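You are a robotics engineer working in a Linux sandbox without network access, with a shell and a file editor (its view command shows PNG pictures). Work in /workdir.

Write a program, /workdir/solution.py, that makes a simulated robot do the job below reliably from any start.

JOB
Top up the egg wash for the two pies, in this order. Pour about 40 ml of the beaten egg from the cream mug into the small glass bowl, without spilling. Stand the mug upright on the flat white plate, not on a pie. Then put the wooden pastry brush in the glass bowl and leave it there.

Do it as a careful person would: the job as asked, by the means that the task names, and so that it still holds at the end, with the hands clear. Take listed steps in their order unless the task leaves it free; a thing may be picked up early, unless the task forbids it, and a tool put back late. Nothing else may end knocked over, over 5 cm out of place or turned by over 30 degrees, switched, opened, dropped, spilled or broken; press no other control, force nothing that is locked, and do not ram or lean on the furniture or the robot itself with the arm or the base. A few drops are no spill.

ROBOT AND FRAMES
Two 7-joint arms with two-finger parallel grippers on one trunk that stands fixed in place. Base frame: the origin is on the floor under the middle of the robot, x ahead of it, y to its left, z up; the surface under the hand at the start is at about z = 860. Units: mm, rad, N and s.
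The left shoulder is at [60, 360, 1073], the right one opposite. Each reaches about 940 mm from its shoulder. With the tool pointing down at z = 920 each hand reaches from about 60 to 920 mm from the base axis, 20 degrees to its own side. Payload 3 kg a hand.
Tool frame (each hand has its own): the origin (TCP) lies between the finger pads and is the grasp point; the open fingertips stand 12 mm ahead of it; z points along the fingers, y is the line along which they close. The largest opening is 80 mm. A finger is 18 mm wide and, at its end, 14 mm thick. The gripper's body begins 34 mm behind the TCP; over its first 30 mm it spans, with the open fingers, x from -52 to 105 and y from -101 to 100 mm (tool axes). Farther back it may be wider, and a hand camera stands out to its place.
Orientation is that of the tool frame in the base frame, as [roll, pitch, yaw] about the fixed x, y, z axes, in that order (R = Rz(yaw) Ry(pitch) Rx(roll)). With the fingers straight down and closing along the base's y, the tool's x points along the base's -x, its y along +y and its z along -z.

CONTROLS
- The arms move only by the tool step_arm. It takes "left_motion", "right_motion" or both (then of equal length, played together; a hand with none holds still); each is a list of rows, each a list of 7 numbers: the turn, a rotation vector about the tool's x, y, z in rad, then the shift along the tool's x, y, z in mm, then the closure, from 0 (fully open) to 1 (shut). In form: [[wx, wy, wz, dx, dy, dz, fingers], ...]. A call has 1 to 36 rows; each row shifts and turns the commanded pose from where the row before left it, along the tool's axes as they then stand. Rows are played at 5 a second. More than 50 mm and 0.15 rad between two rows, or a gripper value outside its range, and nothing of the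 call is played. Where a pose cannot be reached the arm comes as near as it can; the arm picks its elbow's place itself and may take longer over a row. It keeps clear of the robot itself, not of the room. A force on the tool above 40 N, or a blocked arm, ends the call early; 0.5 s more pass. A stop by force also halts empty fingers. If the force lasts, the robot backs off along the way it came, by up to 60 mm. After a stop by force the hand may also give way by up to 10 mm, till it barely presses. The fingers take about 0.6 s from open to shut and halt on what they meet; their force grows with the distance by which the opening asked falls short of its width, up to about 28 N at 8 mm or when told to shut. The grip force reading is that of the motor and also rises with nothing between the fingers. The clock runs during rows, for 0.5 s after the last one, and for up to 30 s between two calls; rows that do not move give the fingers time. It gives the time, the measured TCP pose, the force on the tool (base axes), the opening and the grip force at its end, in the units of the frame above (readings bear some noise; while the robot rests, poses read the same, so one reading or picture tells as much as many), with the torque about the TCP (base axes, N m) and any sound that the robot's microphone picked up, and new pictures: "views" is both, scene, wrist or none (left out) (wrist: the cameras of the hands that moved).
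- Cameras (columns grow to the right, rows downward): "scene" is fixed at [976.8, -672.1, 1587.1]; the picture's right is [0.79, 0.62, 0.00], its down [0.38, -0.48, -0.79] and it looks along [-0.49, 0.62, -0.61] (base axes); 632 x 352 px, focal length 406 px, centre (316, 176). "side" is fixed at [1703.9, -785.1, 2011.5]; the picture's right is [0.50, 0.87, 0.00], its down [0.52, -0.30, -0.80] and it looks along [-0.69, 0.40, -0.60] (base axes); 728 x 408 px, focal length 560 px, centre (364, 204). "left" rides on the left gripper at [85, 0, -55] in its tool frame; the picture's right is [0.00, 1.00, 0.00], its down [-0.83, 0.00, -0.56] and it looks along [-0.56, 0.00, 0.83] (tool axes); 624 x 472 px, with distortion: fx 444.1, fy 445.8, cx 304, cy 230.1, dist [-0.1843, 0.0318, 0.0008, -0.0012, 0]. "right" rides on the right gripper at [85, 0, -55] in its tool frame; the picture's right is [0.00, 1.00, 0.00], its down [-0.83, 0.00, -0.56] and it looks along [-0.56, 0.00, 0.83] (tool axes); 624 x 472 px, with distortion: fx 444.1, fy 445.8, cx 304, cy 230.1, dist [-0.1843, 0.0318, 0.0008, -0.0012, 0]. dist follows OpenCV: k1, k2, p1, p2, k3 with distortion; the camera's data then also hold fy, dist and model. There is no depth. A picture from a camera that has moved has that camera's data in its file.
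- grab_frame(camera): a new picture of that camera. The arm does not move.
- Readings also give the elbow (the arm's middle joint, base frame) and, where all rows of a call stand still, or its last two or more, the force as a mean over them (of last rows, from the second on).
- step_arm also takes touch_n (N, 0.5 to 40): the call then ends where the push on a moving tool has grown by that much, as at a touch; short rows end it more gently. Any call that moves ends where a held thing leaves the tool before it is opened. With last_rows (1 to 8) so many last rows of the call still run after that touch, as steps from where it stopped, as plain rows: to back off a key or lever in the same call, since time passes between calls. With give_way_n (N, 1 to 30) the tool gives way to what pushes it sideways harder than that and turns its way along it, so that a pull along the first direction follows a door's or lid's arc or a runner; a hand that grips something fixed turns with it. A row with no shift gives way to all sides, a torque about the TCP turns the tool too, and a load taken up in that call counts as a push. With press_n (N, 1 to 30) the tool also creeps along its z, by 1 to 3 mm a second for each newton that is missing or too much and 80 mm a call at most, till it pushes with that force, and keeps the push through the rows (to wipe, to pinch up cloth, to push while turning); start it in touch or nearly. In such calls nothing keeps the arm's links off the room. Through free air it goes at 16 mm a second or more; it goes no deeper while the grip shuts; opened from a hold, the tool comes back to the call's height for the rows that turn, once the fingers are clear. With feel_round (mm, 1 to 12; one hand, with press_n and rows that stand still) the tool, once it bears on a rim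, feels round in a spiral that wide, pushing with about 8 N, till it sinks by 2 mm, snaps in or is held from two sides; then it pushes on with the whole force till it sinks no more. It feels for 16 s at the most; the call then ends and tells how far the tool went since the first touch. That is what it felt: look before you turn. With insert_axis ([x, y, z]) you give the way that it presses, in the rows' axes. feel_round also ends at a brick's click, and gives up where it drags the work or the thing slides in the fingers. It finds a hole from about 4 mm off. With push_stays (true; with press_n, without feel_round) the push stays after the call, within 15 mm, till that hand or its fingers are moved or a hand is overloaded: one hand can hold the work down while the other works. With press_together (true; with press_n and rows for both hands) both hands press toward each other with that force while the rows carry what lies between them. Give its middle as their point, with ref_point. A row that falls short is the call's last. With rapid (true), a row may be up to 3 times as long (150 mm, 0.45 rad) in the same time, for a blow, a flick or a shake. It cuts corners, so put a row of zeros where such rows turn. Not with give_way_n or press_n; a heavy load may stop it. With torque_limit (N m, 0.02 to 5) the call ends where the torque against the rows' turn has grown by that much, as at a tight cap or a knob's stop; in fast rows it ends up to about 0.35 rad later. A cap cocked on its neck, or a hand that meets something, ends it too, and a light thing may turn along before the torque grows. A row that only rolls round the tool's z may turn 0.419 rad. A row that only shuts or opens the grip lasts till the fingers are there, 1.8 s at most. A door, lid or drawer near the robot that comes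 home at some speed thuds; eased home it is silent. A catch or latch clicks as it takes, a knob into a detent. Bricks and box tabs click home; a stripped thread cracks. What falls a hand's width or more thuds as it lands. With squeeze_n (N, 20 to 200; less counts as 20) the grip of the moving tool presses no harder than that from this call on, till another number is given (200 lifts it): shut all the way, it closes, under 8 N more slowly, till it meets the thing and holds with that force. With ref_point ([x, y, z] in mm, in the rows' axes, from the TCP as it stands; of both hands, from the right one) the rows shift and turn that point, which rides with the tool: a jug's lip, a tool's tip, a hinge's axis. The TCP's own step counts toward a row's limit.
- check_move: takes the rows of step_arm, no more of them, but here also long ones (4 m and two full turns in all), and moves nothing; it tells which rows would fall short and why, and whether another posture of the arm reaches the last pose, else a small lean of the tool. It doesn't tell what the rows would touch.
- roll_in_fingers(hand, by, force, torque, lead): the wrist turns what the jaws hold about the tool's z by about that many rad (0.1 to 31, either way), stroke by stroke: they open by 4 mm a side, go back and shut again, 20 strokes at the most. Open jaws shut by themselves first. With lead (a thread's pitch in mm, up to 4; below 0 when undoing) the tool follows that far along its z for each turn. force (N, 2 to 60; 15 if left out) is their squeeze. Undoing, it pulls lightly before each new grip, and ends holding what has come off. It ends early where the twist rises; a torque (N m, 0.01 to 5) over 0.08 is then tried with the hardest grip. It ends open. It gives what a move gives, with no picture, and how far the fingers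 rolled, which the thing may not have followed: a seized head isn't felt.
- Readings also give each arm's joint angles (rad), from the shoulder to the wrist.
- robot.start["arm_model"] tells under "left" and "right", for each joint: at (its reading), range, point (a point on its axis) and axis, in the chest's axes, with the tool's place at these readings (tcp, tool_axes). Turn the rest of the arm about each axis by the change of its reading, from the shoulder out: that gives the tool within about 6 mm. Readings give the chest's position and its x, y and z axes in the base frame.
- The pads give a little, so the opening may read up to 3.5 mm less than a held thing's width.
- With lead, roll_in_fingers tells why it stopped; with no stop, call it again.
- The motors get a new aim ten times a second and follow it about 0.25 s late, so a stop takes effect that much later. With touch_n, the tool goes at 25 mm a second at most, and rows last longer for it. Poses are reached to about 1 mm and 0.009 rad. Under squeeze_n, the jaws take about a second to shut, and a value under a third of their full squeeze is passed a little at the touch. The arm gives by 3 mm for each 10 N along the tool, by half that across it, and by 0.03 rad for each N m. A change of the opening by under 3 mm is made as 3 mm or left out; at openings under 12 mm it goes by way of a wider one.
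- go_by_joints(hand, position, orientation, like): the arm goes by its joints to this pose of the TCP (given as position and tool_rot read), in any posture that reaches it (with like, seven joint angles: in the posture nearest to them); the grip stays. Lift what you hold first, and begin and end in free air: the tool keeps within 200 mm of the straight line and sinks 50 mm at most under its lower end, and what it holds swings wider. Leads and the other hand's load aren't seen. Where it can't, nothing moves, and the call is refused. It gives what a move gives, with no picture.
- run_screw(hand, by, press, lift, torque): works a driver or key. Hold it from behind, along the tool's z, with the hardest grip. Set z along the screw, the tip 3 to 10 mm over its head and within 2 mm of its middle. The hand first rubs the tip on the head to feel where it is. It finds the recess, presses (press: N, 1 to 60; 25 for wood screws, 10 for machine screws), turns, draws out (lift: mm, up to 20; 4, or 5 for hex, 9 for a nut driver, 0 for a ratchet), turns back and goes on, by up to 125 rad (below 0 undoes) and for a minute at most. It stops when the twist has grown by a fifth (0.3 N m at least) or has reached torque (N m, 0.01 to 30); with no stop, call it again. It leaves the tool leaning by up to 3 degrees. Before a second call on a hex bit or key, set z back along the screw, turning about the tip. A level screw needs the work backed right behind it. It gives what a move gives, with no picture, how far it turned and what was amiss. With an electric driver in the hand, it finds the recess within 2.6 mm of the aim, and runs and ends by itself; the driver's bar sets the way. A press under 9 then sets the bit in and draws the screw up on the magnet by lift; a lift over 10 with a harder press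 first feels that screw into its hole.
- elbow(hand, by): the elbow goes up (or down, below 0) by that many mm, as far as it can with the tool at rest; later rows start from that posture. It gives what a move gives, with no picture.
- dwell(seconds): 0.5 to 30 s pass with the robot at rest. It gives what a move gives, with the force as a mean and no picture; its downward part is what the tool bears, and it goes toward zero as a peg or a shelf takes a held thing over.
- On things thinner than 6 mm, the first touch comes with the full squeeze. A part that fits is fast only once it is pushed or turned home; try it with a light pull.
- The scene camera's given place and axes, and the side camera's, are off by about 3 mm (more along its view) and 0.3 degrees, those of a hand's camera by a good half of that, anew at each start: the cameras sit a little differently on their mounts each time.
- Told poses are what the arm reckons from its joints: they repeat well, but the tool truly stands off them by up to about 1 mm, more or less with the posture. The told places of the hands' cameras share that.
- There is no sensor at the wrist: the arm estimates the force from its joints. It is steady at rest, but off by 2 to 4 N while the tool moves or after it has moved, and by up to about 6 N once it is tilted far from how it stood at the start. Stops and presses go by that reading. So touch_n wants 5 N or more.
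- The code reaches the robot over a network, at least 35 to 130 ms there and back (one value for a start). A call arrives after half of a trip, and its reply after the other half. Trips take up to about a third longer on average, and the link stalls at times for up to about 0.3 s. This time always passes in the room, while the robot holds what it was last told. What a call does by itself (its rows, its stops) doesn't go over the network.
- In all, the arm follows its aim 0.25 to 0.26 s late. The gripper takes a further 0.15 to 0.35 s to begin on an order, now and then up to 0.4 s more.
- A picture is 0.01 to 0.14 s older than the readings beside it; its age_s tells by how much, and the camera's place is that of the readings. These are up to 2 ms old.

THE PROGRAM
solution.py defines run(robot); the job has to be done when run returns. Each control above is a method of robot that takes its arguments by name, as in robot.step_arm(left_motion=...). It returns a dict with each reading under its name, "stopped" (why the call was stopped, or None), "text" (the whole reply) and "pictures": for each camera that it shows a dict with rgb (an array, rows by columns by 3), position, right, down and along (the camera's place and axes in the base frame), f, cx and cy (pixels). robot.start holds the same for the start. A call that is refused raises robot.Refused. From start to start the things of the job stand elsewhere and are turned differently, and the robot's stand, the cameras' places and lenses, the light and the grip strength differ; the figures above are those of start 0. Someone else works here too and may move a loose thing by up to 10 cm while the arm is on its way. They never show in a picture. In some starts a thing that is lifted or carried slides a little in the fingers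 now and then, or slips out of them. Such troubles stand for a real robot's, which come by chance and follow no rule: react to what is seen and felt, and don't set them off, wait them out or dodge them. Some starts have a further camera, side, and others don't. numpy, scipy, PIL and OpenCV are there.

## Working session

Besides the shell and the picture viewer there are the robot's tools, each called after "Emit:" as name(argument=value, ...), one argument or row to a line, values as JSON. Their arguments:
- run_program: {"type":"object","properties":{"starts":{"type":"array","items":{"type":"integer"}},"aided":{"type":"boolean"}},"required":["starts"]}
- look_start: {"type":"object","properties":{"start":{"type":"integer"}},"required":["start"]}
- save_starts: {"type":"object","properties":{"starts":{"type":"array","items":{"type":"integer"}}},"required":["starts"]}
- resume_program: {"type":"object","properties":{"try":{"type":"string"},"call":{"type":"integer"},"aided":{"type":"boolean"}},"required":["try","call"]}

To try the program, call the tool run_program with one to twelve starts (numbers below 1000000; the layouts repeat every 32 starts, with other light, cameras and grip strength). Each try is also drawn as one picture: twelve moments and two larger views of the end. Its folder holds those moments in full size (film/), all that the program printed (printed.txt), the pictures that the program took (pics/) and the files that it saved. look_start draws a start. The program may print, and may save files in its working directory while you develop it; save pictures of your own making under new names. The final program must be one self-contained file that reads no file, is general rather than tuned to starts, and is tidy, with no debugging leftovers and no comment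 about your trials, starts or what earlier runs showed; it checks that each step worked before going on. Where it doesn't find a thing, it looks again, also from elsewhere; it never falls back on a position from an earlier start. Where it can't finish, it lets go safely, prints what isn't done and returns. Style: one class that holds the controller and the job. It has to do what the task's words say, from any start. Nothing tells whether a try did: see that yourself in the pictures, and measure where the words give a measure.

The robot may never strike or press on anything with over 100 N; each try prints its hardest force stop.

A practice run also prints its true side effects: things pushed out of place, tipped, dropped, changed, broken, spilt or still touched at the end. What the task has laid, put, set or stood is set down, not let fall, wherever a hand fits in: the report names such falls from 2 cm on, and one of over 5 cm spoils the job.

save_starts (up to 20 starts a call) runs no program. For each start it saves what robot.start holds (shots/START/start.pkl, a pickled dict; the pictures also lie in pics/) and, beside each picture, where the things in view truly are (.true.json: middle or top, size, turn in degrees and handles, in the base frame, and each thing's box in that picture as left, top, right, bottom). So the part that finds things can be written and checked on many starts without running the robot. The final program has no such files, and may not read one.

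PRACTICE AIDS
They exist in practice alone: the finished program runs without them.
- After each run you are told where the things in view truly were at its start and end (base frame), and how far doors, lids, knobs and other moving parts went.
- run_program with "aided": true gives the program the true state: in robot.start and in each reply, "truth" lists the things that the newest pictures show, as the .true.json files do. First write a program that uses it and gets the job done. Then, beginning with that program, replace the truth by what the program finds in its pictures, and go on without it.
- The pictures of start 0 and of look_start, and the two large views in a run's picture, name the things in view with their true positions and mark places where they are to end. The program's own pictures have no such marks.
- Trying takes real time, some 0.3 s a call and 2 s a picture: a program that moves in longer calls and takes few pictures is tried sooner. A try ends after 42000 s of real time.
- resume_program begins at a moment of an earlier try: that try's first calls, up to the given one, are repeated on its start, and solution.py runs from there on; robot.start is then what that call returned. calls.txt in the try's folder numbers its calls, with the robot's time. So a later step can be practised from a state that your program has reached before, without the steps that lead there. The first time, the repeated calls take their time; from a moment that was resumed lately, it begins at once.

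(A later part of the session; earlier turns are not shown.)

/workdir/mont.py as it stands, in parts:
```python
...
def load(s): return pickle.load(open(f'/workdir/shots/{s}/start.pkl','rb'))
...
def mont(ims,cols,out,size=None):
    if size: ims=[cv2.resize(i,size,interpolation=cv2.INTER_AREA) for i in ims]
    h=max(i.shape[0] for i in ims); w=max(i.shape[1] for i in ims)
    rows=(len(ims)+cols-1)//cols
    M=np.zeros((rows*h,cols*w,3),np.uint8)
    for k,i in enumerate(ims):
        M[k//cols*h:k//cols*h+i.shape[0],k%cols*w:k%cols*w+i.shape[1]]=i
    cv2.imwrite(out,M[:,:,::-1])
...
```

```bash
cd /workdir; ls; cat src/a_geometry.py; cat src/b_vision.py
```

```text
base.py
cal.py
cal2.py
cal3.py
cal4.py
cam.py
e1.py
e2.py
e3.py
e4.py
e5.py
e6.py
e7.py
e8.py
k1.py
kin.py
mont.py
pics
runs
shots
show.py
solution.py
src
start0
tab.py
tv.py
v
"""Top up the egg wash: pour 40 ml from the mug into the glass bowl, stand the mug on the plate
and leave the pastry brush in the bowl. Units: mm, rad, ml, N; positions in the base frame."""

import cv2
import numpy as np
from scipy.ndimage import gaussian_filter1d
from scipy.optimize import least_squares
from scipy.spatial.transform import Rotation

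X, Y, Z = np.eye(3)
DEG = np.pi / 180
COUNTER = 860.0
POUR_ML = 40.0

# Shapes of the things. Profiles give the inner radius by the height over the counter.
MUG_HEIGHT, MUG_OUTER, MUG_WALL = 95.0, 41.1, 39.2
MUG_PROFILE = ([6.4, 16.0, 30.0, 95.0], [34.3, 34.75, 35.5, 37.2])
BOWL_HEIGHT, BOWL_RADIUS = 55.0, 57.0
BOWL_PROFILE = ([10.0, 21.0, 31.0, 37.0, 55.0], [34.5, 42.6, 48.5, 51.0, 55.0])
PLATE_HEIGHT, PLATE_RADIUS, PLATE_FLOOR = 20.0, 100.0, 6.5
BRUSH_LENGTH, BRUSH_AXIS = 188.0, 8.0

# The robot.
SHOULDER = {"left": np.array([60.0, 360.0, 1073.0]), "right": np.array([60.0, -360.0, 1073.0])}
TOOL_DOWN = np.diag([-1.0, 1.0, -1.0])
CAMERA_AT = np.array([85.0, 0.0, -55.0])
CAMERA_PITCH = 34.2 * DEG


def turn(vector):
    return Rotation.from_rotvec(vector).as_matrix()


def turn_between(a, b):
    """The rotation vector, in the axes of a, that takes orientation a to b."""
    return Rotation.from_matrix(a.T @ b).as_rotvec()


def upright(heading, tilt=0.0):
    """Axes with x toward the heading and z up, then tipped forward by tilt."""
    return turn(Z * heading) @ turn(Y * tilt)


def ahead(heading):
    return np.stack([np.cos(heading), np.sin(heading), np.zeros_like(heading)], -1)


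def bearing(vector):
    return float(np.arctan2(vector[1], vector[0]))


def wrap(angle, middle=0.0):
    return (angle - middle + np.pi) % (2 * np.pi) - np.pi + middle


def at_height(point, z):
    return np.array([point[0], point[1], z], float)


def apart(a, b):
    return float(np.hypot(a[0] - b[0], a[1] - b[1]))


def radius_at(profile, z):
    return np.interp(z - COUNTER, *profile)


def egg_in_bowl(level):
    """Volume in the bowl, counted from a level of 21 mm over the counter."""
    rise = level - COUNTER - 21.0
    return 4.42 * rise + 0.145 * rise * abs(rise)


def egg_in_mug(level, tilt=0.0):
    """Volume under a surface that meets the front wall at this level, with the mug tipped by tilt."""
    z = np.linspace(COUNTER + MUG_PROFILE[0][0], level, 200)
    r = radius_at(MUG_PROFILE, z)
    dry = np.clip((r[-1] - (level - z) / max(np.tan(tilt), 1e-6)) / r, -1, 1)
    return float(np.mean(r * r * (np.arccos(dry) - dry * np.sqrt(1 - dry * dry))) * (z[-1] - z[0]) / 1000)


def brim_tilt(volume):
    """The tilt at which this volume reaches the mug's lip."""
    tilts = np.arange(88, 9, -1) * DEG
    return float(np.interp(volume, [egg_in_mug(COUNTER + MUG_HEIGHT, t) for t in tilts], tilts))


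def colour_gains(rgb):
    """Gains that make the counter, which fills most of a wide view, grey."""
    pixels = rgb[::3, ::3].reshape(-1, 3).astype(float)
    pixels = pixels[(pixels.min(1) > 45) & (pixels.max(1) < 225)]
    return np.median(pixels.mean(1, keepdims=True) / pixels, axis=0)


def make_view(picture, gains):
    """A picture with its camera and the maps of brightness, warmth and egg colour."""
    rgb = cv2.GaussianBlur(picture["rgb"].astype(np.float32), (0, 0), 0.7) * np.float32(gains)
    red, green, blue = np.moveaxis(rgb, 2, 0)
    return {
        "eye": np.array(picture["position"], float),
        "axes": np.array([picture["right"], picture["down"], picture["along"]], float).T,
        "lens": np.array([[picture["f"], 0, picture["cx"]],
                          [0, picture.get("fy", picture["f"]), picture["cy"]], [0, 0, 1]], float),
        "dist": np.array(picture.get("dist", np.zeros(5)), float),
        "hidden": np.zeros(red.shape, np.uint8),
        "bright": np.log(rgb.mean(2) + 10),
        "warm": (red - blue) / (red + blue + 20),
        "ruddy": (red - green) / (red + green + 20),
        "egg": (red - blue) / 100,
    }


def project(view, points):
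    q = (points - view["eye"]) @ view["axes"]
    depth = np.maximum(q[..., 2], 1.0)
    x, y = np.clip(q[..., 0] / depth, -3, 3), np.clip(q[..., 1] / depth, -3, 3)
    k1, k2, p1, p2, k3 = view["dist"]
    r2 = x * x + y * y
    gain = 1 + r2 * (k1 + r2 * (k2 + r2 * k3))
    u = x * gain + 2 * p1 * x * y + p2 * (r2 + 2 * x * x)
    v = y * gain + 2 * p2 * x * y + p1 * (r2 + 2 * y * y)
    return np.stack([u, v], -1) * np.diag(view["lens"])[:2] + view["lens"][:2, 2]


def along_rays(view, points, z):
    """Where the camera's rays through these points cross the height z."""
    rays = points - view["eye"]
    return view["eye"] + rays * ((z - view["eye"][2]) / rays[..., 2])[..., None]


def hide(view, points):
    """Mark the outline of these points as blocked by the hand or its load."""
    cv2.fillConvexPoly(view["hidden"], cv2.convexHull(np.int32(project(view, points))), 1)


def sample(view, name, points):
    """A map's values at a 2D array of points; NaN where the camera doesn't see them."""
    image = np.where(view["hidden"], np.float32("nan"), view[name])
    pixels = np.float32(project(view, points))
    return cv2.remap(image, pixels[..., 0], pixels[..., 1], cv2.INTER_LINEAR, borderValue=np.nan)


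def polar(centre, radii, count=120):
    """Points round a level circle: one row for each angle, one column for each radius."""
    return centre + ahead(np.arange(count) * 2 * np.pi / count)[:, None] * np.asarray(radii, float)[:, None]


def seen_values(view, name, centre, radii):
    values = sample(view, name, polar(centre, radii))
    return values[np.isfinite(values)]


def floor_grid(view, z, step):
    """A level grid over what the camera sees at height z; columns run along x, rows along y."""
    middle = along_rays(view, view["eye"] + view["axes"][:, 2], z)
    reach = min(1.1 * np.linalg.norm(middle - view["eye"]) + 50, 600)
    x, y = np.meshgrid(*[np.arange(-reach, reach, step)] * 2)
    return middle + x[..., None] * X + y[..., None] * Y


def circle_candidates(view, name, z, edges, count=6, step=2.0):
    """Likely centres of level circles with the given (radius, sign of the outward change) edges."""
    grid = floor_grid(view, z, step)
    image = cv2.GaussianBlur(sample(view, name, grid), (5, 5), 0.8)
    slope = np.nan_to_num(np.stack(np.gradient(image)))
    slope /= np.linalg.norm(slope, axis=0) + 0.05
    half = int(max(radius for radius, _ in edges) / step) + 3
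    offset = np.mgrid[-half:half + 1, -half:half + 1] * step
    distance = np.maximum(np.linalg.norm(offset, axis=0), 1e-6)
    ring = sum(sign * np.exp(-0.5 * ((distance - radius) / (0.6 * step)) ** 2) for radius, sign in edges)
    score = sum(cv2.filter2D(s, -1, np.float32(ring * o / distance), borderType=cv2.BORDER_CONSTANT)
                for s, o in zip(slope, offset))
    peaks = np.argwhere((score == cv2.dilate(score, np.ones((13, 13)))) & (score > 0))
    return [grid[tuple(p)] for p in sorted(peaks, key=lambda p: -score[tuple(p)])[:count]]


def strongest_edges(view, name, points, kind):
    """For each row of points, the one where the map falls or has a ridge most clearly."""
    values = sample(view, name, points)
    pitch = np.linalg.norm(points[0, 1] - points[0, 0])
    if kind == "ridge":
        response = -gaussian_filter1d(values, 1.3 / pitch, axis=1, order=2, mode="nearest") / pitch ** 2
    else:
        response = -gaussian_filter1d(values, 0.5 / pitch, axis=1, order=1, mode="nearest") / pitch
    visible = np.isfinite(response).all(1)
    response, points = response[visible], points[visible]
    best = response.argmax(1)
    rows = np.flatnonzero((best > 1) & (best < points.shape[1] - 2) & (response.max(1) > 0.012))
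    return points[rows, best[rows]]


def fit_circle(view, name, centre, radius, kind="fall", spans=(6.0, 3.0), slack=0.8):
    """Centre, radius and the share of the circumference that bears them out."""
    fit, support = np.array([centre[0], centre[1], radius], float), 0.0
    for span in spans:
        radii = fit[2] + np.arange(-span, span, 0.1)
        edge = strongest_edges(view, name, polar(at_height(fit, centre[2]), radii), kind)
        if len(edge) < 15:
            return np.array(centre), radius, 0.0
        result = least_squares(lambda c: np.linalg.norm(edge[:, :2] - c[:2], axis=1) - c[2], fit,
                               loss="cauchy", f_scale=slack / 2)
        fit, support = result.x, np.sum(np.abs(result.fun) < slack) / 120
    return at_height(fit, centre[2]), fit[2], support


def surface_of(view, centre, radius, profile):
    """The middle of a liquid's surface, from its apparent circle and the vessel's profile."""
    heights = COUNTER + np.arange(5.0, profile[0][-1], 0.02)
    apparent = radius * (view["eye"][2] - heights) / (view["eye"][2] - centre[2])
    return along_rays(view, centre, heights[np.abs(apparent - radius_at(profile, heights)).argmin()])


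def find_mug(view):
    """The middle of the mug's rim: a thin cream ring with egg inside."""
    z = COUNTER + MUG_HEIGHT
    for guess in circle_candidates(view, "bright", z, [(MUG_WALL - 2.5, 1), (MUG_WALL + 2.5, -1)]):
        centre, radius, support = fit_circle(view, "bright", guess, MUG_WALL, "ridge", (5.0, 3.0), 1.0)
        if support < 0.4 or abs(radius - MUG_WALL) > 2.0:
            continue
        cream = np.median(seen_values(view, "warm", centre, [radius]))
        inside = seen_values(view, "warm", centre, np.arange(4, 34, 3))
        if 0.0 < cream < 0.22 and inside.size and np.percentile(inside, 90) > cream + 0.12:
            return centre
    return None


def find_handle(view, rim):
    """The bearing of the mug's handle, a cream bar from the wall outward, in a view from above."""
    headings = np.arange(180) * 2 * DEG

    def band(name, radii, offsets):
        points = (at_height(rim, rim[2] - 17) + ahead(headings)[:, None, None] * radii[:, None, None]
                  + ahead(headings + np.pi / 2)[:, None, None] * np.array(offsets, float)[:, None])
        return sample(view, name, points.reshape(180, -1, 3)).reshape(points.shape[:3]).mean(2)

    def bar(radii):
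        score = 0
        for name, unit in (("bright", 0.4), ("warm", 0.06)):
            flanks = np.maximum(band(name, radii, [-12, -10]), band(name, radii, [10, 12]))
            score = score + np.clip((band(name, radii, [-3, 0, 3]) - flanks) / unit, -0.3, 1)
        return np.nan_to_num(score).mean(1)

    radii = np.arange(50.0, 66.0, 2.0)
    wooden = np.nan_to_num(band("warm", radii, [0]).mean(1)) > 0.24
    score = bar(radii) - np.maximum(bar(np.arange(80.0, 96.0, 2.0)), 0) - wooden
    score = gaussian_filter1d(score, 1.0, mode="wrap")
    return headings[score.argmax()] if score.max() > 0.3 else None


def find_mug_fill(view, rim):
    """The volume of egg in the standing mug, from a view straight into it."""
    _, outer, support = fit_circle(view, "bright", rim, MUG_OUTER, spans=(2.0,))
    heights = COUNTER + np.arange(8.0, 80.0, 0.5)
    rings = np.stack([polar(at_height(rim, z), [radius_at(MUG_PROFILE, z)])[:, 0] for z in heights], 1)
    warmth = np.nanmedian(sample(view, "warm", rings), axis=0)
    z = heights[gaussian_filter1d(warmth, 3.0, order=1).argmin()]
    centre, radius, egg_support = fit_circle(view, "warm", at_height(rim, z), radius_at(MUG_PROFILE, z),
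                                             spans=(3.0, 2.0))
    if min(support, egg_support) < 0.4:
        return None
    # The rim's apparent size corrects the camera's distance.
    error = (view["eye"][2] - rim[2]) * (MUG_OUTER / outer - 1)
    radius *= 1 + error / (view["eye"][2] - z)
    return egg_in_mug(surface_of(view, centre, radius, MUG_PROFILE)[2])


def find_pool(view):
    """The middle of the egg's surface in the bowl: an orange disc, brighter than what lies round it."""
    z = COUNTER + 24
    for guess in circle_candidates(view, "egg", z, [(r, -1) for r in range(38, 53, 2)]):
        centre, radius, support = fit_circle(view, "egg", guess, 45.0, spans=(9.0, 4.0, 2.5))
        if support < 0.4 or not 34 < radius < 56:
            continue
        inside, outside = np.arange(5, radius - 4, 4), [radius + 5, radius + 8]
        warmth = seen_values(view, "warm", centre, inside)
        beside = seen_values(view, "bright", centre, outside)
        if (warmth.size and beside.size and np.mean(warmth > 0.15) > 0.6
                and np.median(seen_values(view, "bright", centre, inside)) > np.median(beside) + 0.15):
            return surface_of(view, centre, radius, BOWL_PROFILE)
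    return None


def refit_pool(view, pool, free):
    """Fit the pool to whatever arc of its edge shows. Free: "place" or "level"; the other is kept."""
    pool = pool.copy()
    index = [0, 1] if free == "place" else [2]
    for span in (7.0, 3.0):
        radii = radius_at(BOWL_PROFILE, pool[2]) + np.arange(-span, span, 0.1)
        edge = strongest_edges(view, "egg", polar(pool, radii, 360), "fall")
        if len(edge) < 20:
            return None

        def misfit(values):
            pool[index] = values
            distance = np.linalg.norm(along_rays(view, edge, pool[2])[:, :2] - pool[:2], axis=1)
            return distance - radius_at(BOWL_PROFILE, pool[2])

        result = least_squares(misfit, pool[index], loss="cauchy", f_scale=0.3)
        pool[index] = result.x
    return pool if np.sum(np.abs(result.fun) < 0.8) >= max(20, 0.5 * len(edge)) else None


def find_plate(view):
    """The middle of the plate: a smooth white disc, wider than a pie."""
    z = COUNTER + PLATE_HEIGHT
    for guess in circle_candidates(view, "bright", z, [(PLATE_RADIUS + d, -1) for d in (-2, 0, 2)]):
        centre, radius, support = fit_circle(view, "bright", guess, PLATE_RADIUS, spans=(8.0, 4.0), slack=1.5)
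        if support < 0.3 or abs(radius - PLATE_RADIUS) > 6:
            continue
        border = seen_values(view, "bright", centre, [radius - 12, radius - 6])
        beside = seen_values(view, "bright", centre, [radius + 6])
        warmth = seen_values(view, "warm", centre, [radius - 12, radius - 6])
        if (border.size and beside.size and np.percentile(border, 30) > np.median(beside) + 0.15
                and abs(np.median(warmth)) < 0.08):
            return centre
    return None


def find_brush(view):
    """The tip of the brush's bristles and the heading in which they point: a thin wooden bar."""
    step = 2.0
    grid = floor_grid(view, COUNTER + BRUSH_AXIS, step)
    wood = np.clip((np.nan_to_num(sample(view, "warm", grid)) - 0.1) / 0.1, 0, 1)
    y, x = np.mgrid[-40:41, -40:41] * step
    found = []
    for heading in np.arange(0, 180, 4) * DEG:
        along = np.abs(x * np.cos(heading) + y * np.sin(heading)) < 75
        across = np.abs(y * np.cos(heading) - x * np.sin(heading))
        core, flank = along & (across < 4), along & (across > 14) & (across < 20)
        score = cv2.filter2D(wood, -1, np.float32(core / core.sum() - 2 * flank / flank.sum()),
                             borderType=cv2.BORDER_CONSTANT)
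        found.append((score.max(), grid[np.unravel_index(score.argmax(), score.shape)], heading))
    for score, middle, heading in sorted(found, key=lambda f: -f[0])[:4]:
        brush = trace_brush(view, middle, heading) if score > 0.4 else None
        if brush is not None:
            return brush
    return None


def trace_brush(view, middle, heading):
    """Follow a wooden bar to its ends. The brush's head is the wider one."""
    along, across = np.arange(-150.0, 150.5), np.arange(-15.0, 15.1, 0.5)
    for _ in range(3):
        forward, left = ahead(heading), ahead(heading + np.pi / 2)
        warmth = sample(view, "warm", middle + along[:, None, None] * forward + across[:, None] * left)
        wood = np.nan_to_num(warmth) > 0.5 * np.nanpercentile(warmth[100:200], 90)
        width = wood.sum(1) * 0.5
        present = cv2.morphologyEx(np.uint8((width > 5) & (width < 28))[None], cv2.MORPH_CLOSE, np.ones((1, 5)))
        labels = cv2.connectedComponents(present)[1][0]
        run = np.flatnonzero((labels == labels[150]) & (width > 0))
        if not labels[150] or len(run) < 120:
            return None
        slope, offset = np.polyfit(along[run], (wood[run] * across).sum(1) / wood[run].sum(1), 1)
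        shift = along[run[[0, -1]]].mean()
        middle, heading = middle + forward * shift + left * (offset + slope * shift), heading + np.arctan(slope)
    if abs(run[-1] - run[0] - BRUSH_LENGTH) > 16:
        return None
    wider_ahead = np.mean(width[run[-65:-10]]) - np.mean(width[run[10:65]])
    if abs(wider_ahead) < 1.5:
        return None
    heading = wrap(heading if wider_ahead > 0 else heading + np.pi)
    return middle + ahead(heading) * (BRUSH_LENGTH - (run[-1] - run[0]) / 2), heading
```

```bash
cd /workdir; cat base.py; echo ------; cat e7.py; echo -----; cat e8.py; echo -----; cat tv.py; echo ----; cat mont.py show.py; ls runs
```

```text
import numpy as np, pickle
from scipy.spatial.transform import Rotation as Rot

def rot(v): return Rot.from_rotvec(v).as_matrix()
def unit(v):
    v=np.asarray(v,float); return v/np.linalg.norm(v)
CAM_AT=np.array([85.,0,-55]); CAM_ALONG=unit([-0.563,0,0.826])
CAM_R=np.array([[0,1,0],np.cross(CAM_ALONG,[0,1,0]),CAM_ALONG]).T
DOWN=np.diag([-1.,1,-1])
class Ctl:
    def __init__(s,robot):
        s.robot=robot; s.last=robot.start; s.grip={'left':0.,'right':0.}; s.log=[]
        s.truth={}
        s.take(robot.start)
    def take(s,r):
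        if 'left_position' in r: s.last=r
        for t in r.get('truth',[]) or []: s.truth[t['name']]=t
        return r
    def pose(s,h):
        return np.array(s.last[h+'_position'],float),Rot.from_euler('xyz',s.last[h+'_tool_rot']).as_matrix()
    def rows(s,h,poses,grip=None):
        p,R=s.pose(h); out=[]
        if grip is not None: s.grip[h]=grip
        for q,Q in poses:
            out.append([*Rot.from_matrix(R.T@Q).as_rotvec(),*(R.T@(q-p)),s.grip[h]]); p,R=q,Q
        return [[float(x) for x in r] for r in out]
    def line(s,p,R,q,Q,mm=40,rad=0.12):
        w=Rot.from_matrix(R.T@Q).as_rotvec()
        n=int(max(1,np.ceil(np.linalg.norm(q-p)/mm),np.ceil(np.linalg.norm(w)/rad)))
        return [(p+(q-p)*k/n,R@rot(w*k/n)) for k in range(1,n+1)]
    def play(s,h,poses,grip=None,**kw):
        views=kw.pop('views',None)
        for i in range(0,len(poses),36):
            k=dict(kw)
            if views and i+36>=len(poses): k['views']=views
            r=s.take(s.robot.step_arm(**{h+'_motion':s.rows(h,poses[i:i+36],grip)},**k))
            if r['stopped']: print('STOP',r['stopped']); break
        return r
    def move(s,h,q,Q,mm=40,rad=0.12,**kw):
        q=np.asarray(q,float)
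        r=s.play(h,s.line(*s.pose(h),q,Q,mm,rad),**kw)
        p,R=s.pose(h)
        if np.linalg.norm(p-q)>3: print('move',h,q.round(1),'err',(p-q).round(1),round(np.linalg.norm(Rot.from_matrix(R.T@Q).as_rotvec()),4),'q',s.last[h+'_joint angles'],'F',s.last[h+'_ft_force'],'t',s.last['time'])
        return r
    def view_pose(s,target,dist,tilt,yaw):
        "camera looks at target, tilt from the vertical (positive: looks toward yaw)"
        a=np.array([np.sin(tilt)*np.cos(yaw),np.sin(tilt)*np.sin(yaw),-np.cos(tilt)])
        r=np.array([-np.sin(yaw),np.cos(yaw),0])
        C=np.array([r,np.cross(a,r),a]).T
        R=C@CAM_R.T
        return np.asarray(target,float)-a*dist-R@CAM_AT,R
    def grab(s,cam,tag=''):
        r=s.robot.grab_frame(camera=cam); s.take(r)
        p=r['pictures'][cam]; s.log.append((tag,cam,p,r.get('truth'),{k:v for k,v in s.last.items() if k not in('pictures','arm_model')})); return p
    def save(s): pickle.dump(s.log,open('log.pkl','wb'))
------
Z=np.array([0,0,1.])
def mugframe(psi,tilt=0):
    return rot(Z*psi)@rot([0,tilt,0])
def run(robot):
    try: run2(robot)
    finally: CC.save()
def run2(robot):
    global CC
    CC=c=Ctl(robot); T=c.truth
    def rimof():
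        a=np.radians(T['mug']['yaw']); rim=np.array(T['mug']['centre'])-14.5*np.array([np.cos(a),np.sin(a),0]); rim[2]=955; return rim
    bowl=np.array(T['glass bowl']['centre'])
    th=np.radians(35); side=1; psi=np.radians(240)
    z=np.array([np.sin(th),0,-np.cos(th)]); y=np.array([0,-1.,0]); G=np.array([np.cross(y,z),y,z]).T; g=np.array([0,side*38.5,-12])
    def tool(rim,psi,tilt=0):
        M=mugframe(psi,tilt); return rim+M@g,M@G
    pp=np.radians(360); f=np.array([np.cos(pp),np.sin(pp),0])
    def pour(t):
        lip=bowl-f*5; lip[2]=915+10+up+min(95*np.cos(t),53/np.tan(max(t,.01)))+max(0,t-1.3)*80
        return tool(lip-mugframe(pp,t)@[40,0,0],pp,t)
    def measure(k):
        c.move('left',[350,480,1200],DOWN)
        rim=rimof()
        for j,(d,t) in enumerate([(170,0),(170,0.27),(170,-0.27)]):
            c.move('right',*c.view_pose(rim,d,t,0.4)); c.grab('right',f'mug {k} {j}')
    measure(0); up=0
    for k,tt in enumerate((73,115)):
        if k==1: bowl=np.array([590.,-135,887]); up=25
        rim=rimof()
        c.move('right',*tool(rim+Z*70,psi),grip=0.62)
        c.move('right',*tool(rim,psi),touch_n=8)
        r=c.take(robot.step_arm(right_motion=[[0,0,0,0,0,0,1]]*3)); c.grip['right']=1
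        c.move('right',*tool(rim+Z*80,psi),mm=10)
        c.move('right',*pour(0),mm=20,rad=0.08)
        c.play('right',[pour(np.radians(x)) for x in np.linspace(0,15,5)[1:]]); c.take(robot.dwell(seconds=1)); c.grab('right',f'pre15 {k}')
        t0=[62,68][k]
        c.play('right',[pour(np.radians(x)) for x in np.linspace(15,t0,20)[1:]]); c.grab('right',f'pre {k}')
        c.play('right',[pour(np.radians(x)) for x in np.linspace(t0,tt,30)[1:]])
        for w in (6,):
            c.take(robot.dwell(seconds=w)); c.grab('right',f'pour {k} {w}')
        print(tt,c.truth['mug'],c.last['right_tool_rot'])
        if k==1: c.take(robot.dwell(seconds=10)); c.grab('right','end'); return
        c.play('right',[pour(np.radians(x)) for x in np.linspace(tt,15,20)[1:]]); c.take(robot.dwell(seconds=1)); c.grab('right',f'post15 {k}')
        c.move('right',*pour(0),mm=20,rad=0.08)
        c.move('right',*tool(rim+Z*80,psi),mm=20,rad=0.08)
        c.move('right',*tool(rim-Z*5,psi),touch_n=5)
        r=c.take(robot.step_arm(right_motion=[[0,0,0,0,0,0,.62]]*3)); c.grip['right']=.62
        c.move('right',*tool(rim+Z*70,psi)); c.grab('right','released')
        measure(k+1)
    c.save()
-----
Z=np.array([0,0,1.])
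def mugframe(psi,tilt=0):
    return rot(Z*psi)@rot([0,tilt,0])
def run(robot):
    try: run2(robot)
    finally: CC.save()
def run2(robot):
    global CC
    CC=c=Ctl(robot); T=c.truth
    a=np.radians(T['mug']['yaw']); rim=np.array(T['mug']['centre'])-14.5*np.array([np.cos(a),np.sin(a),0]); rim[2]=955
    bowl=np.array(T['glass bowl']['centre']); plate=np.array(T['side plate']['centre']); br=np.array(T['pastry brush']['centre'])
    th=np.radians(35); side=1; psi=a+np.radians(110)
    z=np.array([np.sin(th),0,-np.cos(th)]); y=np.array([0,-1.,0]); G=np.array([np.cross(y,z),y,z]).T; g=np.array([0,side*38.5,-12])
    def tool(rim,psi,tilt=0):
        M=mugframe(psi,tilt); return rim+M@g,M@G
    c.move('left',[350,480,1200],DOWN)
    c.move('right',*c.view_pose([800,-80,860],560,0.45,0.3)); c.grab('right','R2')
    c.move('right',*c.view_pose(plate,300,0.8,0.3)); c.grab('right','plate')
    c.move('right',*c.view_pose(rim,190,0.0,0.3))
    c.move('right',*tool(rim+Z*70,psi),grip=0.62)
    c.move('right',*tool(rim,psi),touch_n=8)
    r=c.take(robot.step_arm(right_motion=[[0,0,0,0,0,0,1]]*3)); c.grip['right']=1
    c.move('right',*tool(rim+Z*70,psi),mm=10)
    c.move('right',*tool(np.array([600,-100,1030]),np.radians(370)),mm=25,rad=.1)
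    sh=np.array([60,-360,0]); d=plate-sh; d[2]=0; az=np.arctan2(d[1],d[0]); d=unit(d)
    for h in (-20,-10,0,10,20,30):
        poses=[tool(sh+d*k+Z*965,az+np.radians(h)) for k in np.arange(840,951,10)]
        r=robot.check_move(right_motion=c.rows('right',poses)); print(h,{k:v for k,v in r.items() if k not in('truth',)})
    for k in (780,840,880,900):
        c.move('right',*tool(sh+d*k+Z*1020,az+.2),mm=20); c.grab('right',f'plate {k}'); print(c.last['right_joint angles'],c.last['right_ft_force'])
    r=c.move('right',*tool(sh+d*900+Z*955,az+.2),mm=5,touch_n=5); print(r['text'],c.truth['mug']); c.grab('right','down')
    r=c.take(robot.step_arm(right_motion=[[0,0,0,0,0,0,.62]]*3)); c.grip['right']=.62;  c.grab('right','open'); print(c.truth['mug'])
    c.move('right',*tool(sh+d*885+Z*1010,az+.2)); c.grab('right','up'); print(c.truth['mug'])
    c.move('right',*tool(sh+d*700+Z*1120,az))
    # brush
    a=np.radians(T['pastry brush']['yaw']); f=np.array([np.cos(a),np.sin(a),0]); tip=br+f*95; tip[2]=867
    def brush(tip,psi,dip):
        M=mugframe(psi,dip); return tip+M@[-135,0,0],M@DOWN
    c.move('left',*brush(tip+Z*100,a,0),grip=.5); c.grab('left','pre')
    p,R=brush(tip,a,0); p[2]=874; c.move('left',p,R,touch_n=8)
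    r=c.take(robot.step_arm(left_motion=[[0,0,0,0,0,0,1]]*3)); c.grip['left']=1; print(r['left_finger_gap']); c.grab('left','held')
    tip[2]=874
    c.move('left',*brush(tip+Z*80,a,0),mm=20); c.grab('left','lifted'); print(c.truth['pastry brush'])
    goal=bowl+f*26; goal[2]=860+22+7*np.cos(.48)
    c.move('left',*brush(goal+Z*70,a,.48),mm=25); c.grab('left','over'); print(c.truth['pastry brush'])
    c.move('left',*brush(goal,a,.48),touch_n=5); c.grab('left','in'); print(c.truth['pastry brush'])
    r=c.take(robot.step_arm(left_motion=[[0,0,0,0,0,0,.5]]*3)); c.grip['left']=.5; c.take(robot.dwell(seconds=2)); c.grab('left','open'); print(c.truth['pastry brush'])
    c.move('left',*brush(goal+Z*100,a,.48)); c.take(robot.dwell(seconds=8)); c.grab('left','up'); print(c.truth['pastry brush'])
    c.move('left',*c.view_pose(bowl,250,0.9,0)); c.grab('left','side')
-----
import pickle,glob,sys,time
exec(open('src/a_geometry.py').read()+open('src/b_vision.py').read())
np.set_printoptions(precision=1,suppress=True)
def tr(truth,name):
    for t in truth or []:
        if t['name']==name: return t
def rimof(t): return at_height(np.array(t['centre'])-14.5*ahead(t['yaw']*DEG),955)
def f(x,ref): return '    None    ' if x is None else '%5.1f %5.1f '%tuple((x-ref)[:2])
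if __name__=='__main__':
  for r in sorted(glob.glob('runs/007_*')):
    L=pickle.load(open(r+'/log.pkl','rb')); T=sum([l[3] for l in L],[])
    g={'right':colour_gains(L[0][2]['rgb']),'left':colour_gains(L[1][2]['rgb'])}
    V={l[0]:make_view(l[2],g[l[1]]) for l in L}; t0=time.time()
    m=tr(T,'mug'); rim=rimof(m); b=np.array(tr(T,'glass bowl')['centre']); p=np.array(tr(T,'side plate')['centre']); br=tr(T,'pastry brush')
    out=r[14:].ljust(3)+'mug '+f(find_mug(V['R1']),rim); c=find_mug(V['mug']); out+=f(c,rim)
    h=find_handle(V['mug'],c); out+=' h %s'%(None if h is None else round(wrap(h-m['yaw']*DEG)/DEG)); v=find_mug_fill(V['mug'],c); out+=' V %s'%(v and (round(v),round(brim_tilt(v)/DEG,1)),)
    c=find_pool(V['bowl']); out+=' | pool '+f(find_pool(V['L1']),b)+f(c,b)+'%.1f'%c[2]+' | plate '+f(find_plate(V['R2']),p)+'| brush '
    for n in('L1','brush'):
        x=find_brush(V[n]); out+='None' if x is None else f(x[0]-ahead(x[1])*94,np.array(br['centre']))+'%.0f '%(x[1]/DEG)
    print(out,'%.1fs'%(time.time()-t0))
    for n,v in V.items():
        for name,fn,ref in (('mug',find_mug,rim),('pool',find_pool,b),('plate',find_plate,p),('brush',find_brush,None)):
            x=fn(v)
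            if x is not None:
                if ref is None: x,ref=x[0]-ahead(x[1])*94,br['centre']
                if apart(x,ref)>7: print('     FALSE',n,name,x,ref)
----
import sys,pickle,numpy as np,cv2
def load(s): return pickle.load(open(f'/workdir/shots/{s}/start.pkl','rb'))
def pics(d): return d['pictures'] if 'pictures' in d else {k:v for k,v in d.items() if isinstance(v,dict) and 'rgb' in v}
def mont(ims,cols,out,size=None):
    if size: ims=[cv2.resize(i,size,interpolation=cv2.INTER_AREA) for i in ims]
    h=max(i.shape[0] for i in ims); w=max(i.shape[1] for i in ims)
    rows=(len(ims)+cols-1)//cols
    M=np.zeros((rows*h,cols*w,3),np.uint8)
    for k,i in enumerate(ims):
        M[k//cols*h:k//cols*h+i.shape[0],k%cols*w:k%cols*w+i.shape[1]]=i
    cv2.imwrite(out,M[:,:,::-1])
if __name__=='__main__':
    cam=sys.argv[1]; ims=[]
    for s in sys.argv[3:]:
        p=pics(load(s))[cam]; im=p['rgb'].copy(); cv2.putText(im,s,(5,25),0,0.8,(255,0,0),2); ims.append(im); print(s,im.shape,p['f'])
    mont(ims,3,sys.argv[2])
import sys,pickle,glob
from mont import *
run=sorted(glob.glob('runs/'+sys.argv[1]+'*'))[-1]
L=pickle.load(open(run+'/log.pkl','rb'))
idx=[int(a) for a in sys.argv[2:]] or range(len(L))
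ims=[]
for i in idx:
    im=L[i][2]['rgb'].copy(); cv2.putText(im,f'{i} {L[i][0]}',(5,20),0,0.6,(255,0,0),2); ims.append(im)
mont(ims,3 if len(ims)<=9 else 4,'v/a.png',None if len(ims)<=9 else (468,354)); print(run,len(L))
003_start2
004_start2
005_start2
006_start2
007_start0
007_start1
007_start10
007_start11
007_start12
007_start3
007_start4
007_start5
007_start6
007_start7
007_start8
007_start9
008_start2
009_start2
010_start2
011_start2
012_start18
```

```bash
cd /workdir; python tv.py; cat e5.py | head -40; ls runs/007_start7; cat shots/0/pics/000_scene.true.json 2>/dev/null | head -50 ; ls shots/0 shots/0/pics
```

```text
0  mug   0.9  -5.2   0.8  -4.4  h 1 V (98, 62.4) | pool  -5.3  -0.4   2.7   1.1 880.3 | plate   2.1  -1.4 | brush  -0.2   2.0 -87  -0.5   1.2 -87  1.2s
     FALSE brush mug [444.9  84.3 955. ] [ 364.4 -264.9  955. ]
1  mug   2.3  -1.3   1.1  -1.6  h 1 V (91, 63.6) | pool  -5.1  -7.6   0.3   0.1 879.8 | plate   2.7   2.5 | brush  -1.3   0.4 -87  -1.3  -1.3 -87  1.1s
     FALSE R1 plate [ 462.3 -222.2  880. ] [ 758. -133.  870.]
     FALSE L1 pool [365.9 159.4 891.1] [371. 167. 887.]
     FALSE L1 plate [462.2 -39.2 880. ] [ 758. -133.  870.]
     FALSE brush mug [279.2 105.8 955. ] [ 259.2 -213.5  955. ]
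10 mug   3.6  -2.6   3.8  -2.3  h 1 V (91, 63.6) | pool  -5.0   2.8   1.1  -1.9 880.6 | plate  -0.9  -0.8 | brush   0.7  -1.9 -87   0.9  -2.4 -86  0.9s
     FALSE R1 plate [518.1 -68.7 880. ] [794. -24. 870.]
     FALSE L1 plate [518.3 -92.2 880. ] [794. -24. 870.]
     FALSE bowl plate [481.6 117.8 880. ] [794. -24. 870.]
11 mug  -0.7   0.8  -0.5   1.3  h -1 V (88, 64.2) | pool  -1.0  -0.8  -0.9  -0.2 880.7 | plate   1.9  -0.2 | brush  -1.6  -0.6 -86  -0.9  -2.0 -86  1.0s
     FALSE R1 plate [ 566.6 -279.6  880. ] [ 792. -177.  870.]
     FALSE L1 plate [563.  -94.8 880. ] [ 792. -177.  870.]
     FALSE bowl mug [527.1 195.1 955. ] [ 367.4 -285.3  955. ]
     FALSE bowl plate [531.1 118.5 880. ] [ 792. -177.  870.]
12 mug   3.6   6.8   2.6   6.2  h 0 V (101, 62.0) | pool  -8.7   5.1   2.0   4.1 880.3 | plate   1.9   3.0 | brush  -2.0   4.2 -87  -1.1   3.1 -87  1.1s
     FALSE R1 mug [ 344.1 -160.8  955. ] [ 340.5 -167.6  955. ]
     FALSE L1 pool [412.3 122.1 889.5] [421. 117. 887.]
3  mug   1.5   4.7   1.9   4.5  h 0 V (103, 61.6) | pool   0.3   0.2   1.7   0.2 880.6 | plate  -0.0   2.6 | brush  -0.3   0.6 -87   0.4   0.3 -87  1.1s
     FALSE R1 plate [ 459.8 -222.5  880. ] [720.  46. 870.]
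4  mug   2.7  -3.0   3.2  -1.4  h -1 V (78, 66.0) | pool  -8.7  -1.5  -0.4  -1.1 880.4 | plate  -0.5  -2.9 | brush  -1.6  -2.0 -87  -1.0  -2.6 -87  1.1s
     FALSE L1 pool [412.3 115.5 889.2] [421. 117. 887.]
5  mug   0.2  -2.9   0.3  -3.6  h 0 V (84, 65.0) | pool   2.8   0.5  -5.5  -6.5 892.4 | plate  -1.4  -0.3 | brush   1.4   1.2 -87   2.1  -1.0 -87  1.1s
     FALSE L1 mug [463.   83.6 955. ] [ 374.9 -379.2  955. ]
     FALSE bowl pool [465.5  60.5 892.4] [471.  67. 887.]
     FALSE bowl plate [530.6  66.4 880. ] [858. -75. 870.]
6  mug   1.4  -1.4   2.5  -0.8  h 0 V (88, 64.3) | pool  -7.4  -3.5  -0.2  -1.7 880.4 | plate  -3.4  -4.8 | brush  -1.8  -2.6 -87  -1.1  -3.1 -87  1.1s
     FALSE R1 plate [ 557.1 -226.8  880. ] [884. -57. 870.]
     FALSE L1 pool [463.6 163.5 886.7] [471. 167. 887.]
     FALSE bowl mug [526.2 243.8 955. ] [ 389.8 -170.5  955. ]
     FALSE bowl plate [527.4 166.3 880. ] [884. -57. 870.]
     FALSE brush mug [379.5 103.5 955. ] [ 389.8 -170.5  955. ]
Z=np.array([0,0,1.])
def mugframe(psi,tilt=0):
    return rot(Z*psi)@rot([0,tilt,0])
def run(robot):
    c=Ctl(robot); T=c.truth
    def rimof():
        a=np.radians(T['mug']['yaw']); rim=np.array(T['mug']['centre'])-14.5*np.array([np.cos(a),np.sin(a),0]); rim[2]=955; return rim
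    bowl=np.array(T['glass bowl']['centre'])
    th=np.radians(35); side=1; psi=np.radians(240)
    z=np.array([np.sin(th),0,-np.cos(th)]); y=np.array([0,-1.,0]); G=np.array([np.cross(y,z),y,z]).T; g=np.array([0,side*38.5,-12])
    def tool(rim,psi,tilt=0):
        M=mugframe(psi,tilt); return rim+M@g,M@G
    pp=np.radians(360); f=np.array([np.cos(pp),np.sin(pp),0])
    def pour(t):
        lip=bowl-f*5; lip[2]=915+10+min(95*np.cos(t),53/np.tan(max(t,.01)))+max(0,t-1.3)*130
        return tool(lip-mugframe(pp,t)@[40,0,0],pp,t)
    def measure(k):
        for j,(d,t,yw) in enumerate([(230,0,-.5),(250,0.65,-.5),(250,-.5,-.5)]):
            c.move('left',*c.view_pose(bowl,d,t,yw)); c.grab('left',f'bowl {k} {j}')
        c.move('left',*c.view_pose(bowl,430,1.05,-1.6))
        rim=rimof()
        for j,(d,t) in enumerate([(170,0),(170,0.27),(170,-0.27)]):
            c.move('right',*c.view_pose(rim,d,t,0.4)); c.grab('right',f'mug {k} {j}')
    measure(0)
    for k,tt in enumerate((69,73,79,100)):
        rim=rimof()
        c.move('right',*tool(rim+Z*70,psi),grip=0.62)
        c.move('right',*tool(rim,psi),touch_n=8)
        r=c.take(robot.step_arm(right_motion=[[0,0,0,0,0,0,1]]*3)); c.grip['right']=1
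        c.move('right',*tool(rim+Z*80,psi),mm=10)
        c.move('right',*pour(0),mm=20,rad=0.08)
        c.play('right',[pour(np.radians(x)) for x in np.linspace(0,15,5)[1:]]); c.take(robot.dwell(seconds=1)); c.grab('right',f'pre15 {k}')
        t0=[62,66,70,76][k]
        c.play('right',[pour(np.radians(x)) for x in np.linspace(15,t0,20)[1:]]); c.grab('right',f'pre {k}')
        c.play('right',[pour(np.radians(x)) for x in np.linspace(t0,tt,30)[1:]])
        for w in (0.5,1,2,4):
            c.take(robot.dwell(seconds=w)); c.grab('right',f'pour {k} {w}')
        c.grab('left',f'side {k}'); print(tt,c.truth['mug'],c.last['right_tool_rot'])
        c.play('right',[pour(np.radians(x)) for x in np.linspace(tt,15,20)[1:]]); c.take(robot.dwell(seconds=1)); c.grab('right',f'post15 {k}')
        c.move('right',*pour(0),mm=20,rad=0.08)
calls.txt
film
film.png
log.pkl
pics
printed.txt
solution.py
{"time_s": 0.0, "things": [{"name": "mug", "centre": [371.0, -252.0, 907.0], "size": [116.0, 78.0, 95.0], "yaw": 63.0, "tilt": 0, "foot_top_z": [860.0, 955.0], "handles": [[396.0, -204.0, 915.0]], "box": [200, 194, 251, 244]}, {"name": "glass bowl", "centre": [471.0, 117.0, 887.0], "size": [114.0, 112.0, 55.0], "yaw": 90.0, "tilt": 0, "foot_top_z": [860.0, 915.0], "box": [329, 148, 370, 179]}, {"name": "side plate", "centre": [848.0, 4.0, 870.0], "size": [200.0, 197.0, 20.0], "yaw": -174.0, "tilt": 0, "foot_top_z": [860.0, 880.0], "box": [414, 223, 505, 291]}, {"name": "pastry brush", "centre": [371.0, 1.0, 869.0], "size": [185.0, 19.0, 20.0], "yaw": -87.0, "tilt": 18, "foot_top_z": [853.0, 884.0], "box": [274, 162, 317, 198]}, {"name": "meat pie", "centre": [547.0, -292.0, 881.0], "size": [159.0, 159.0, 43.0], "yaw": 90.0, "tilt": 0, "foot_top_z": [860.0, 903.0], "box": [232, 238, 308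, 300]}, {"name": "fork", "centre": [491.0, 209.0, 866.0], "size": [170.0, 24.0, 12.0], "yaw": -38.0, "tilt": 0, "foot_top_z": [860.0, 872.0], "box": [361, 146, 384, 177]}, {"name": "meat pie", "centre": [548.0, -72.0, 881.0], "size": [165.0, 165.0, 43.0], "yaw": 90.0, "tilt": 0, "foot_top_z": [860.0, 903.0], "box": [298, 189, 366, 238]}, {"name": "rolling pin", "centre": [659.0, 230.0, 881.0], "size": [360.0, 42.0, 42.0], "yaw": -15.0, "tilt": 8, "foot_top_z": [857.0, 904.0], "box": [379, 142, 484, 213]}, {"name": "flour bag", "centre": [627.0, -521.0, 946.0], "size": [98.0, 62.0, 173.0], "yaw": 134.0, "tilt": 0, "foot_top_z": [860.0, 1033.0], "box": [177, 302, 232, 352]}]}shots/0:
pics
start.pkl

shots/0/pics:
000_left.json
000_left.png
000_left.true.json
000_right.json
000_right.png
000_right.true.json
000_scene.json
000_scene.png
000_scene.true.json
000_side.json
000_side.png
000_side.true.jsonTraceback (most recent call last):
  File "/workdir/tv.py", line 16, in <module>
    h=find_handle(V['mug'],c); out+=' h %s'%(None if h is None else round(wrap(h-m['yaw']*DEG)/DEG)); v=find_mug_fill(V['mug'],c); out+=' V %s'%(v and (round(v),round(brim_tilt(v)/DEG,1)),)
  File "<string>", line 244, in find_handle
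  File "<string>", line 232, in band
TypeError: 'NoneType' object is not subscriptable
```

View /workdir/start0/pics/000_scene.png

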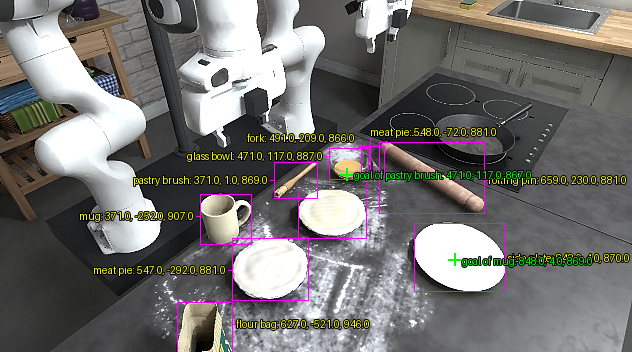

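```bash
cd /workdir; cat > m1.py <<'E'
import pickle,glob,sys
from mont import *
tag=sys.argv[1]
ims=[]
for r in sorted(glob.glob('runs/007_*')):
    L=pickle.load(open(r+'/log.pkl','rb'))
    im=[l for l in L if l[0]==tag][0][2]['rgb'].copy(); cv2.putText(im,r[14:],(5,25),0,0.8,(255,0,0),2); ims.append(im)
mont(ims,4,'v/%s.png'%tag,(468,354))
E
python m1.py mug; python m1.py bowl; python m1.py L1
```

```text
(no output)
```

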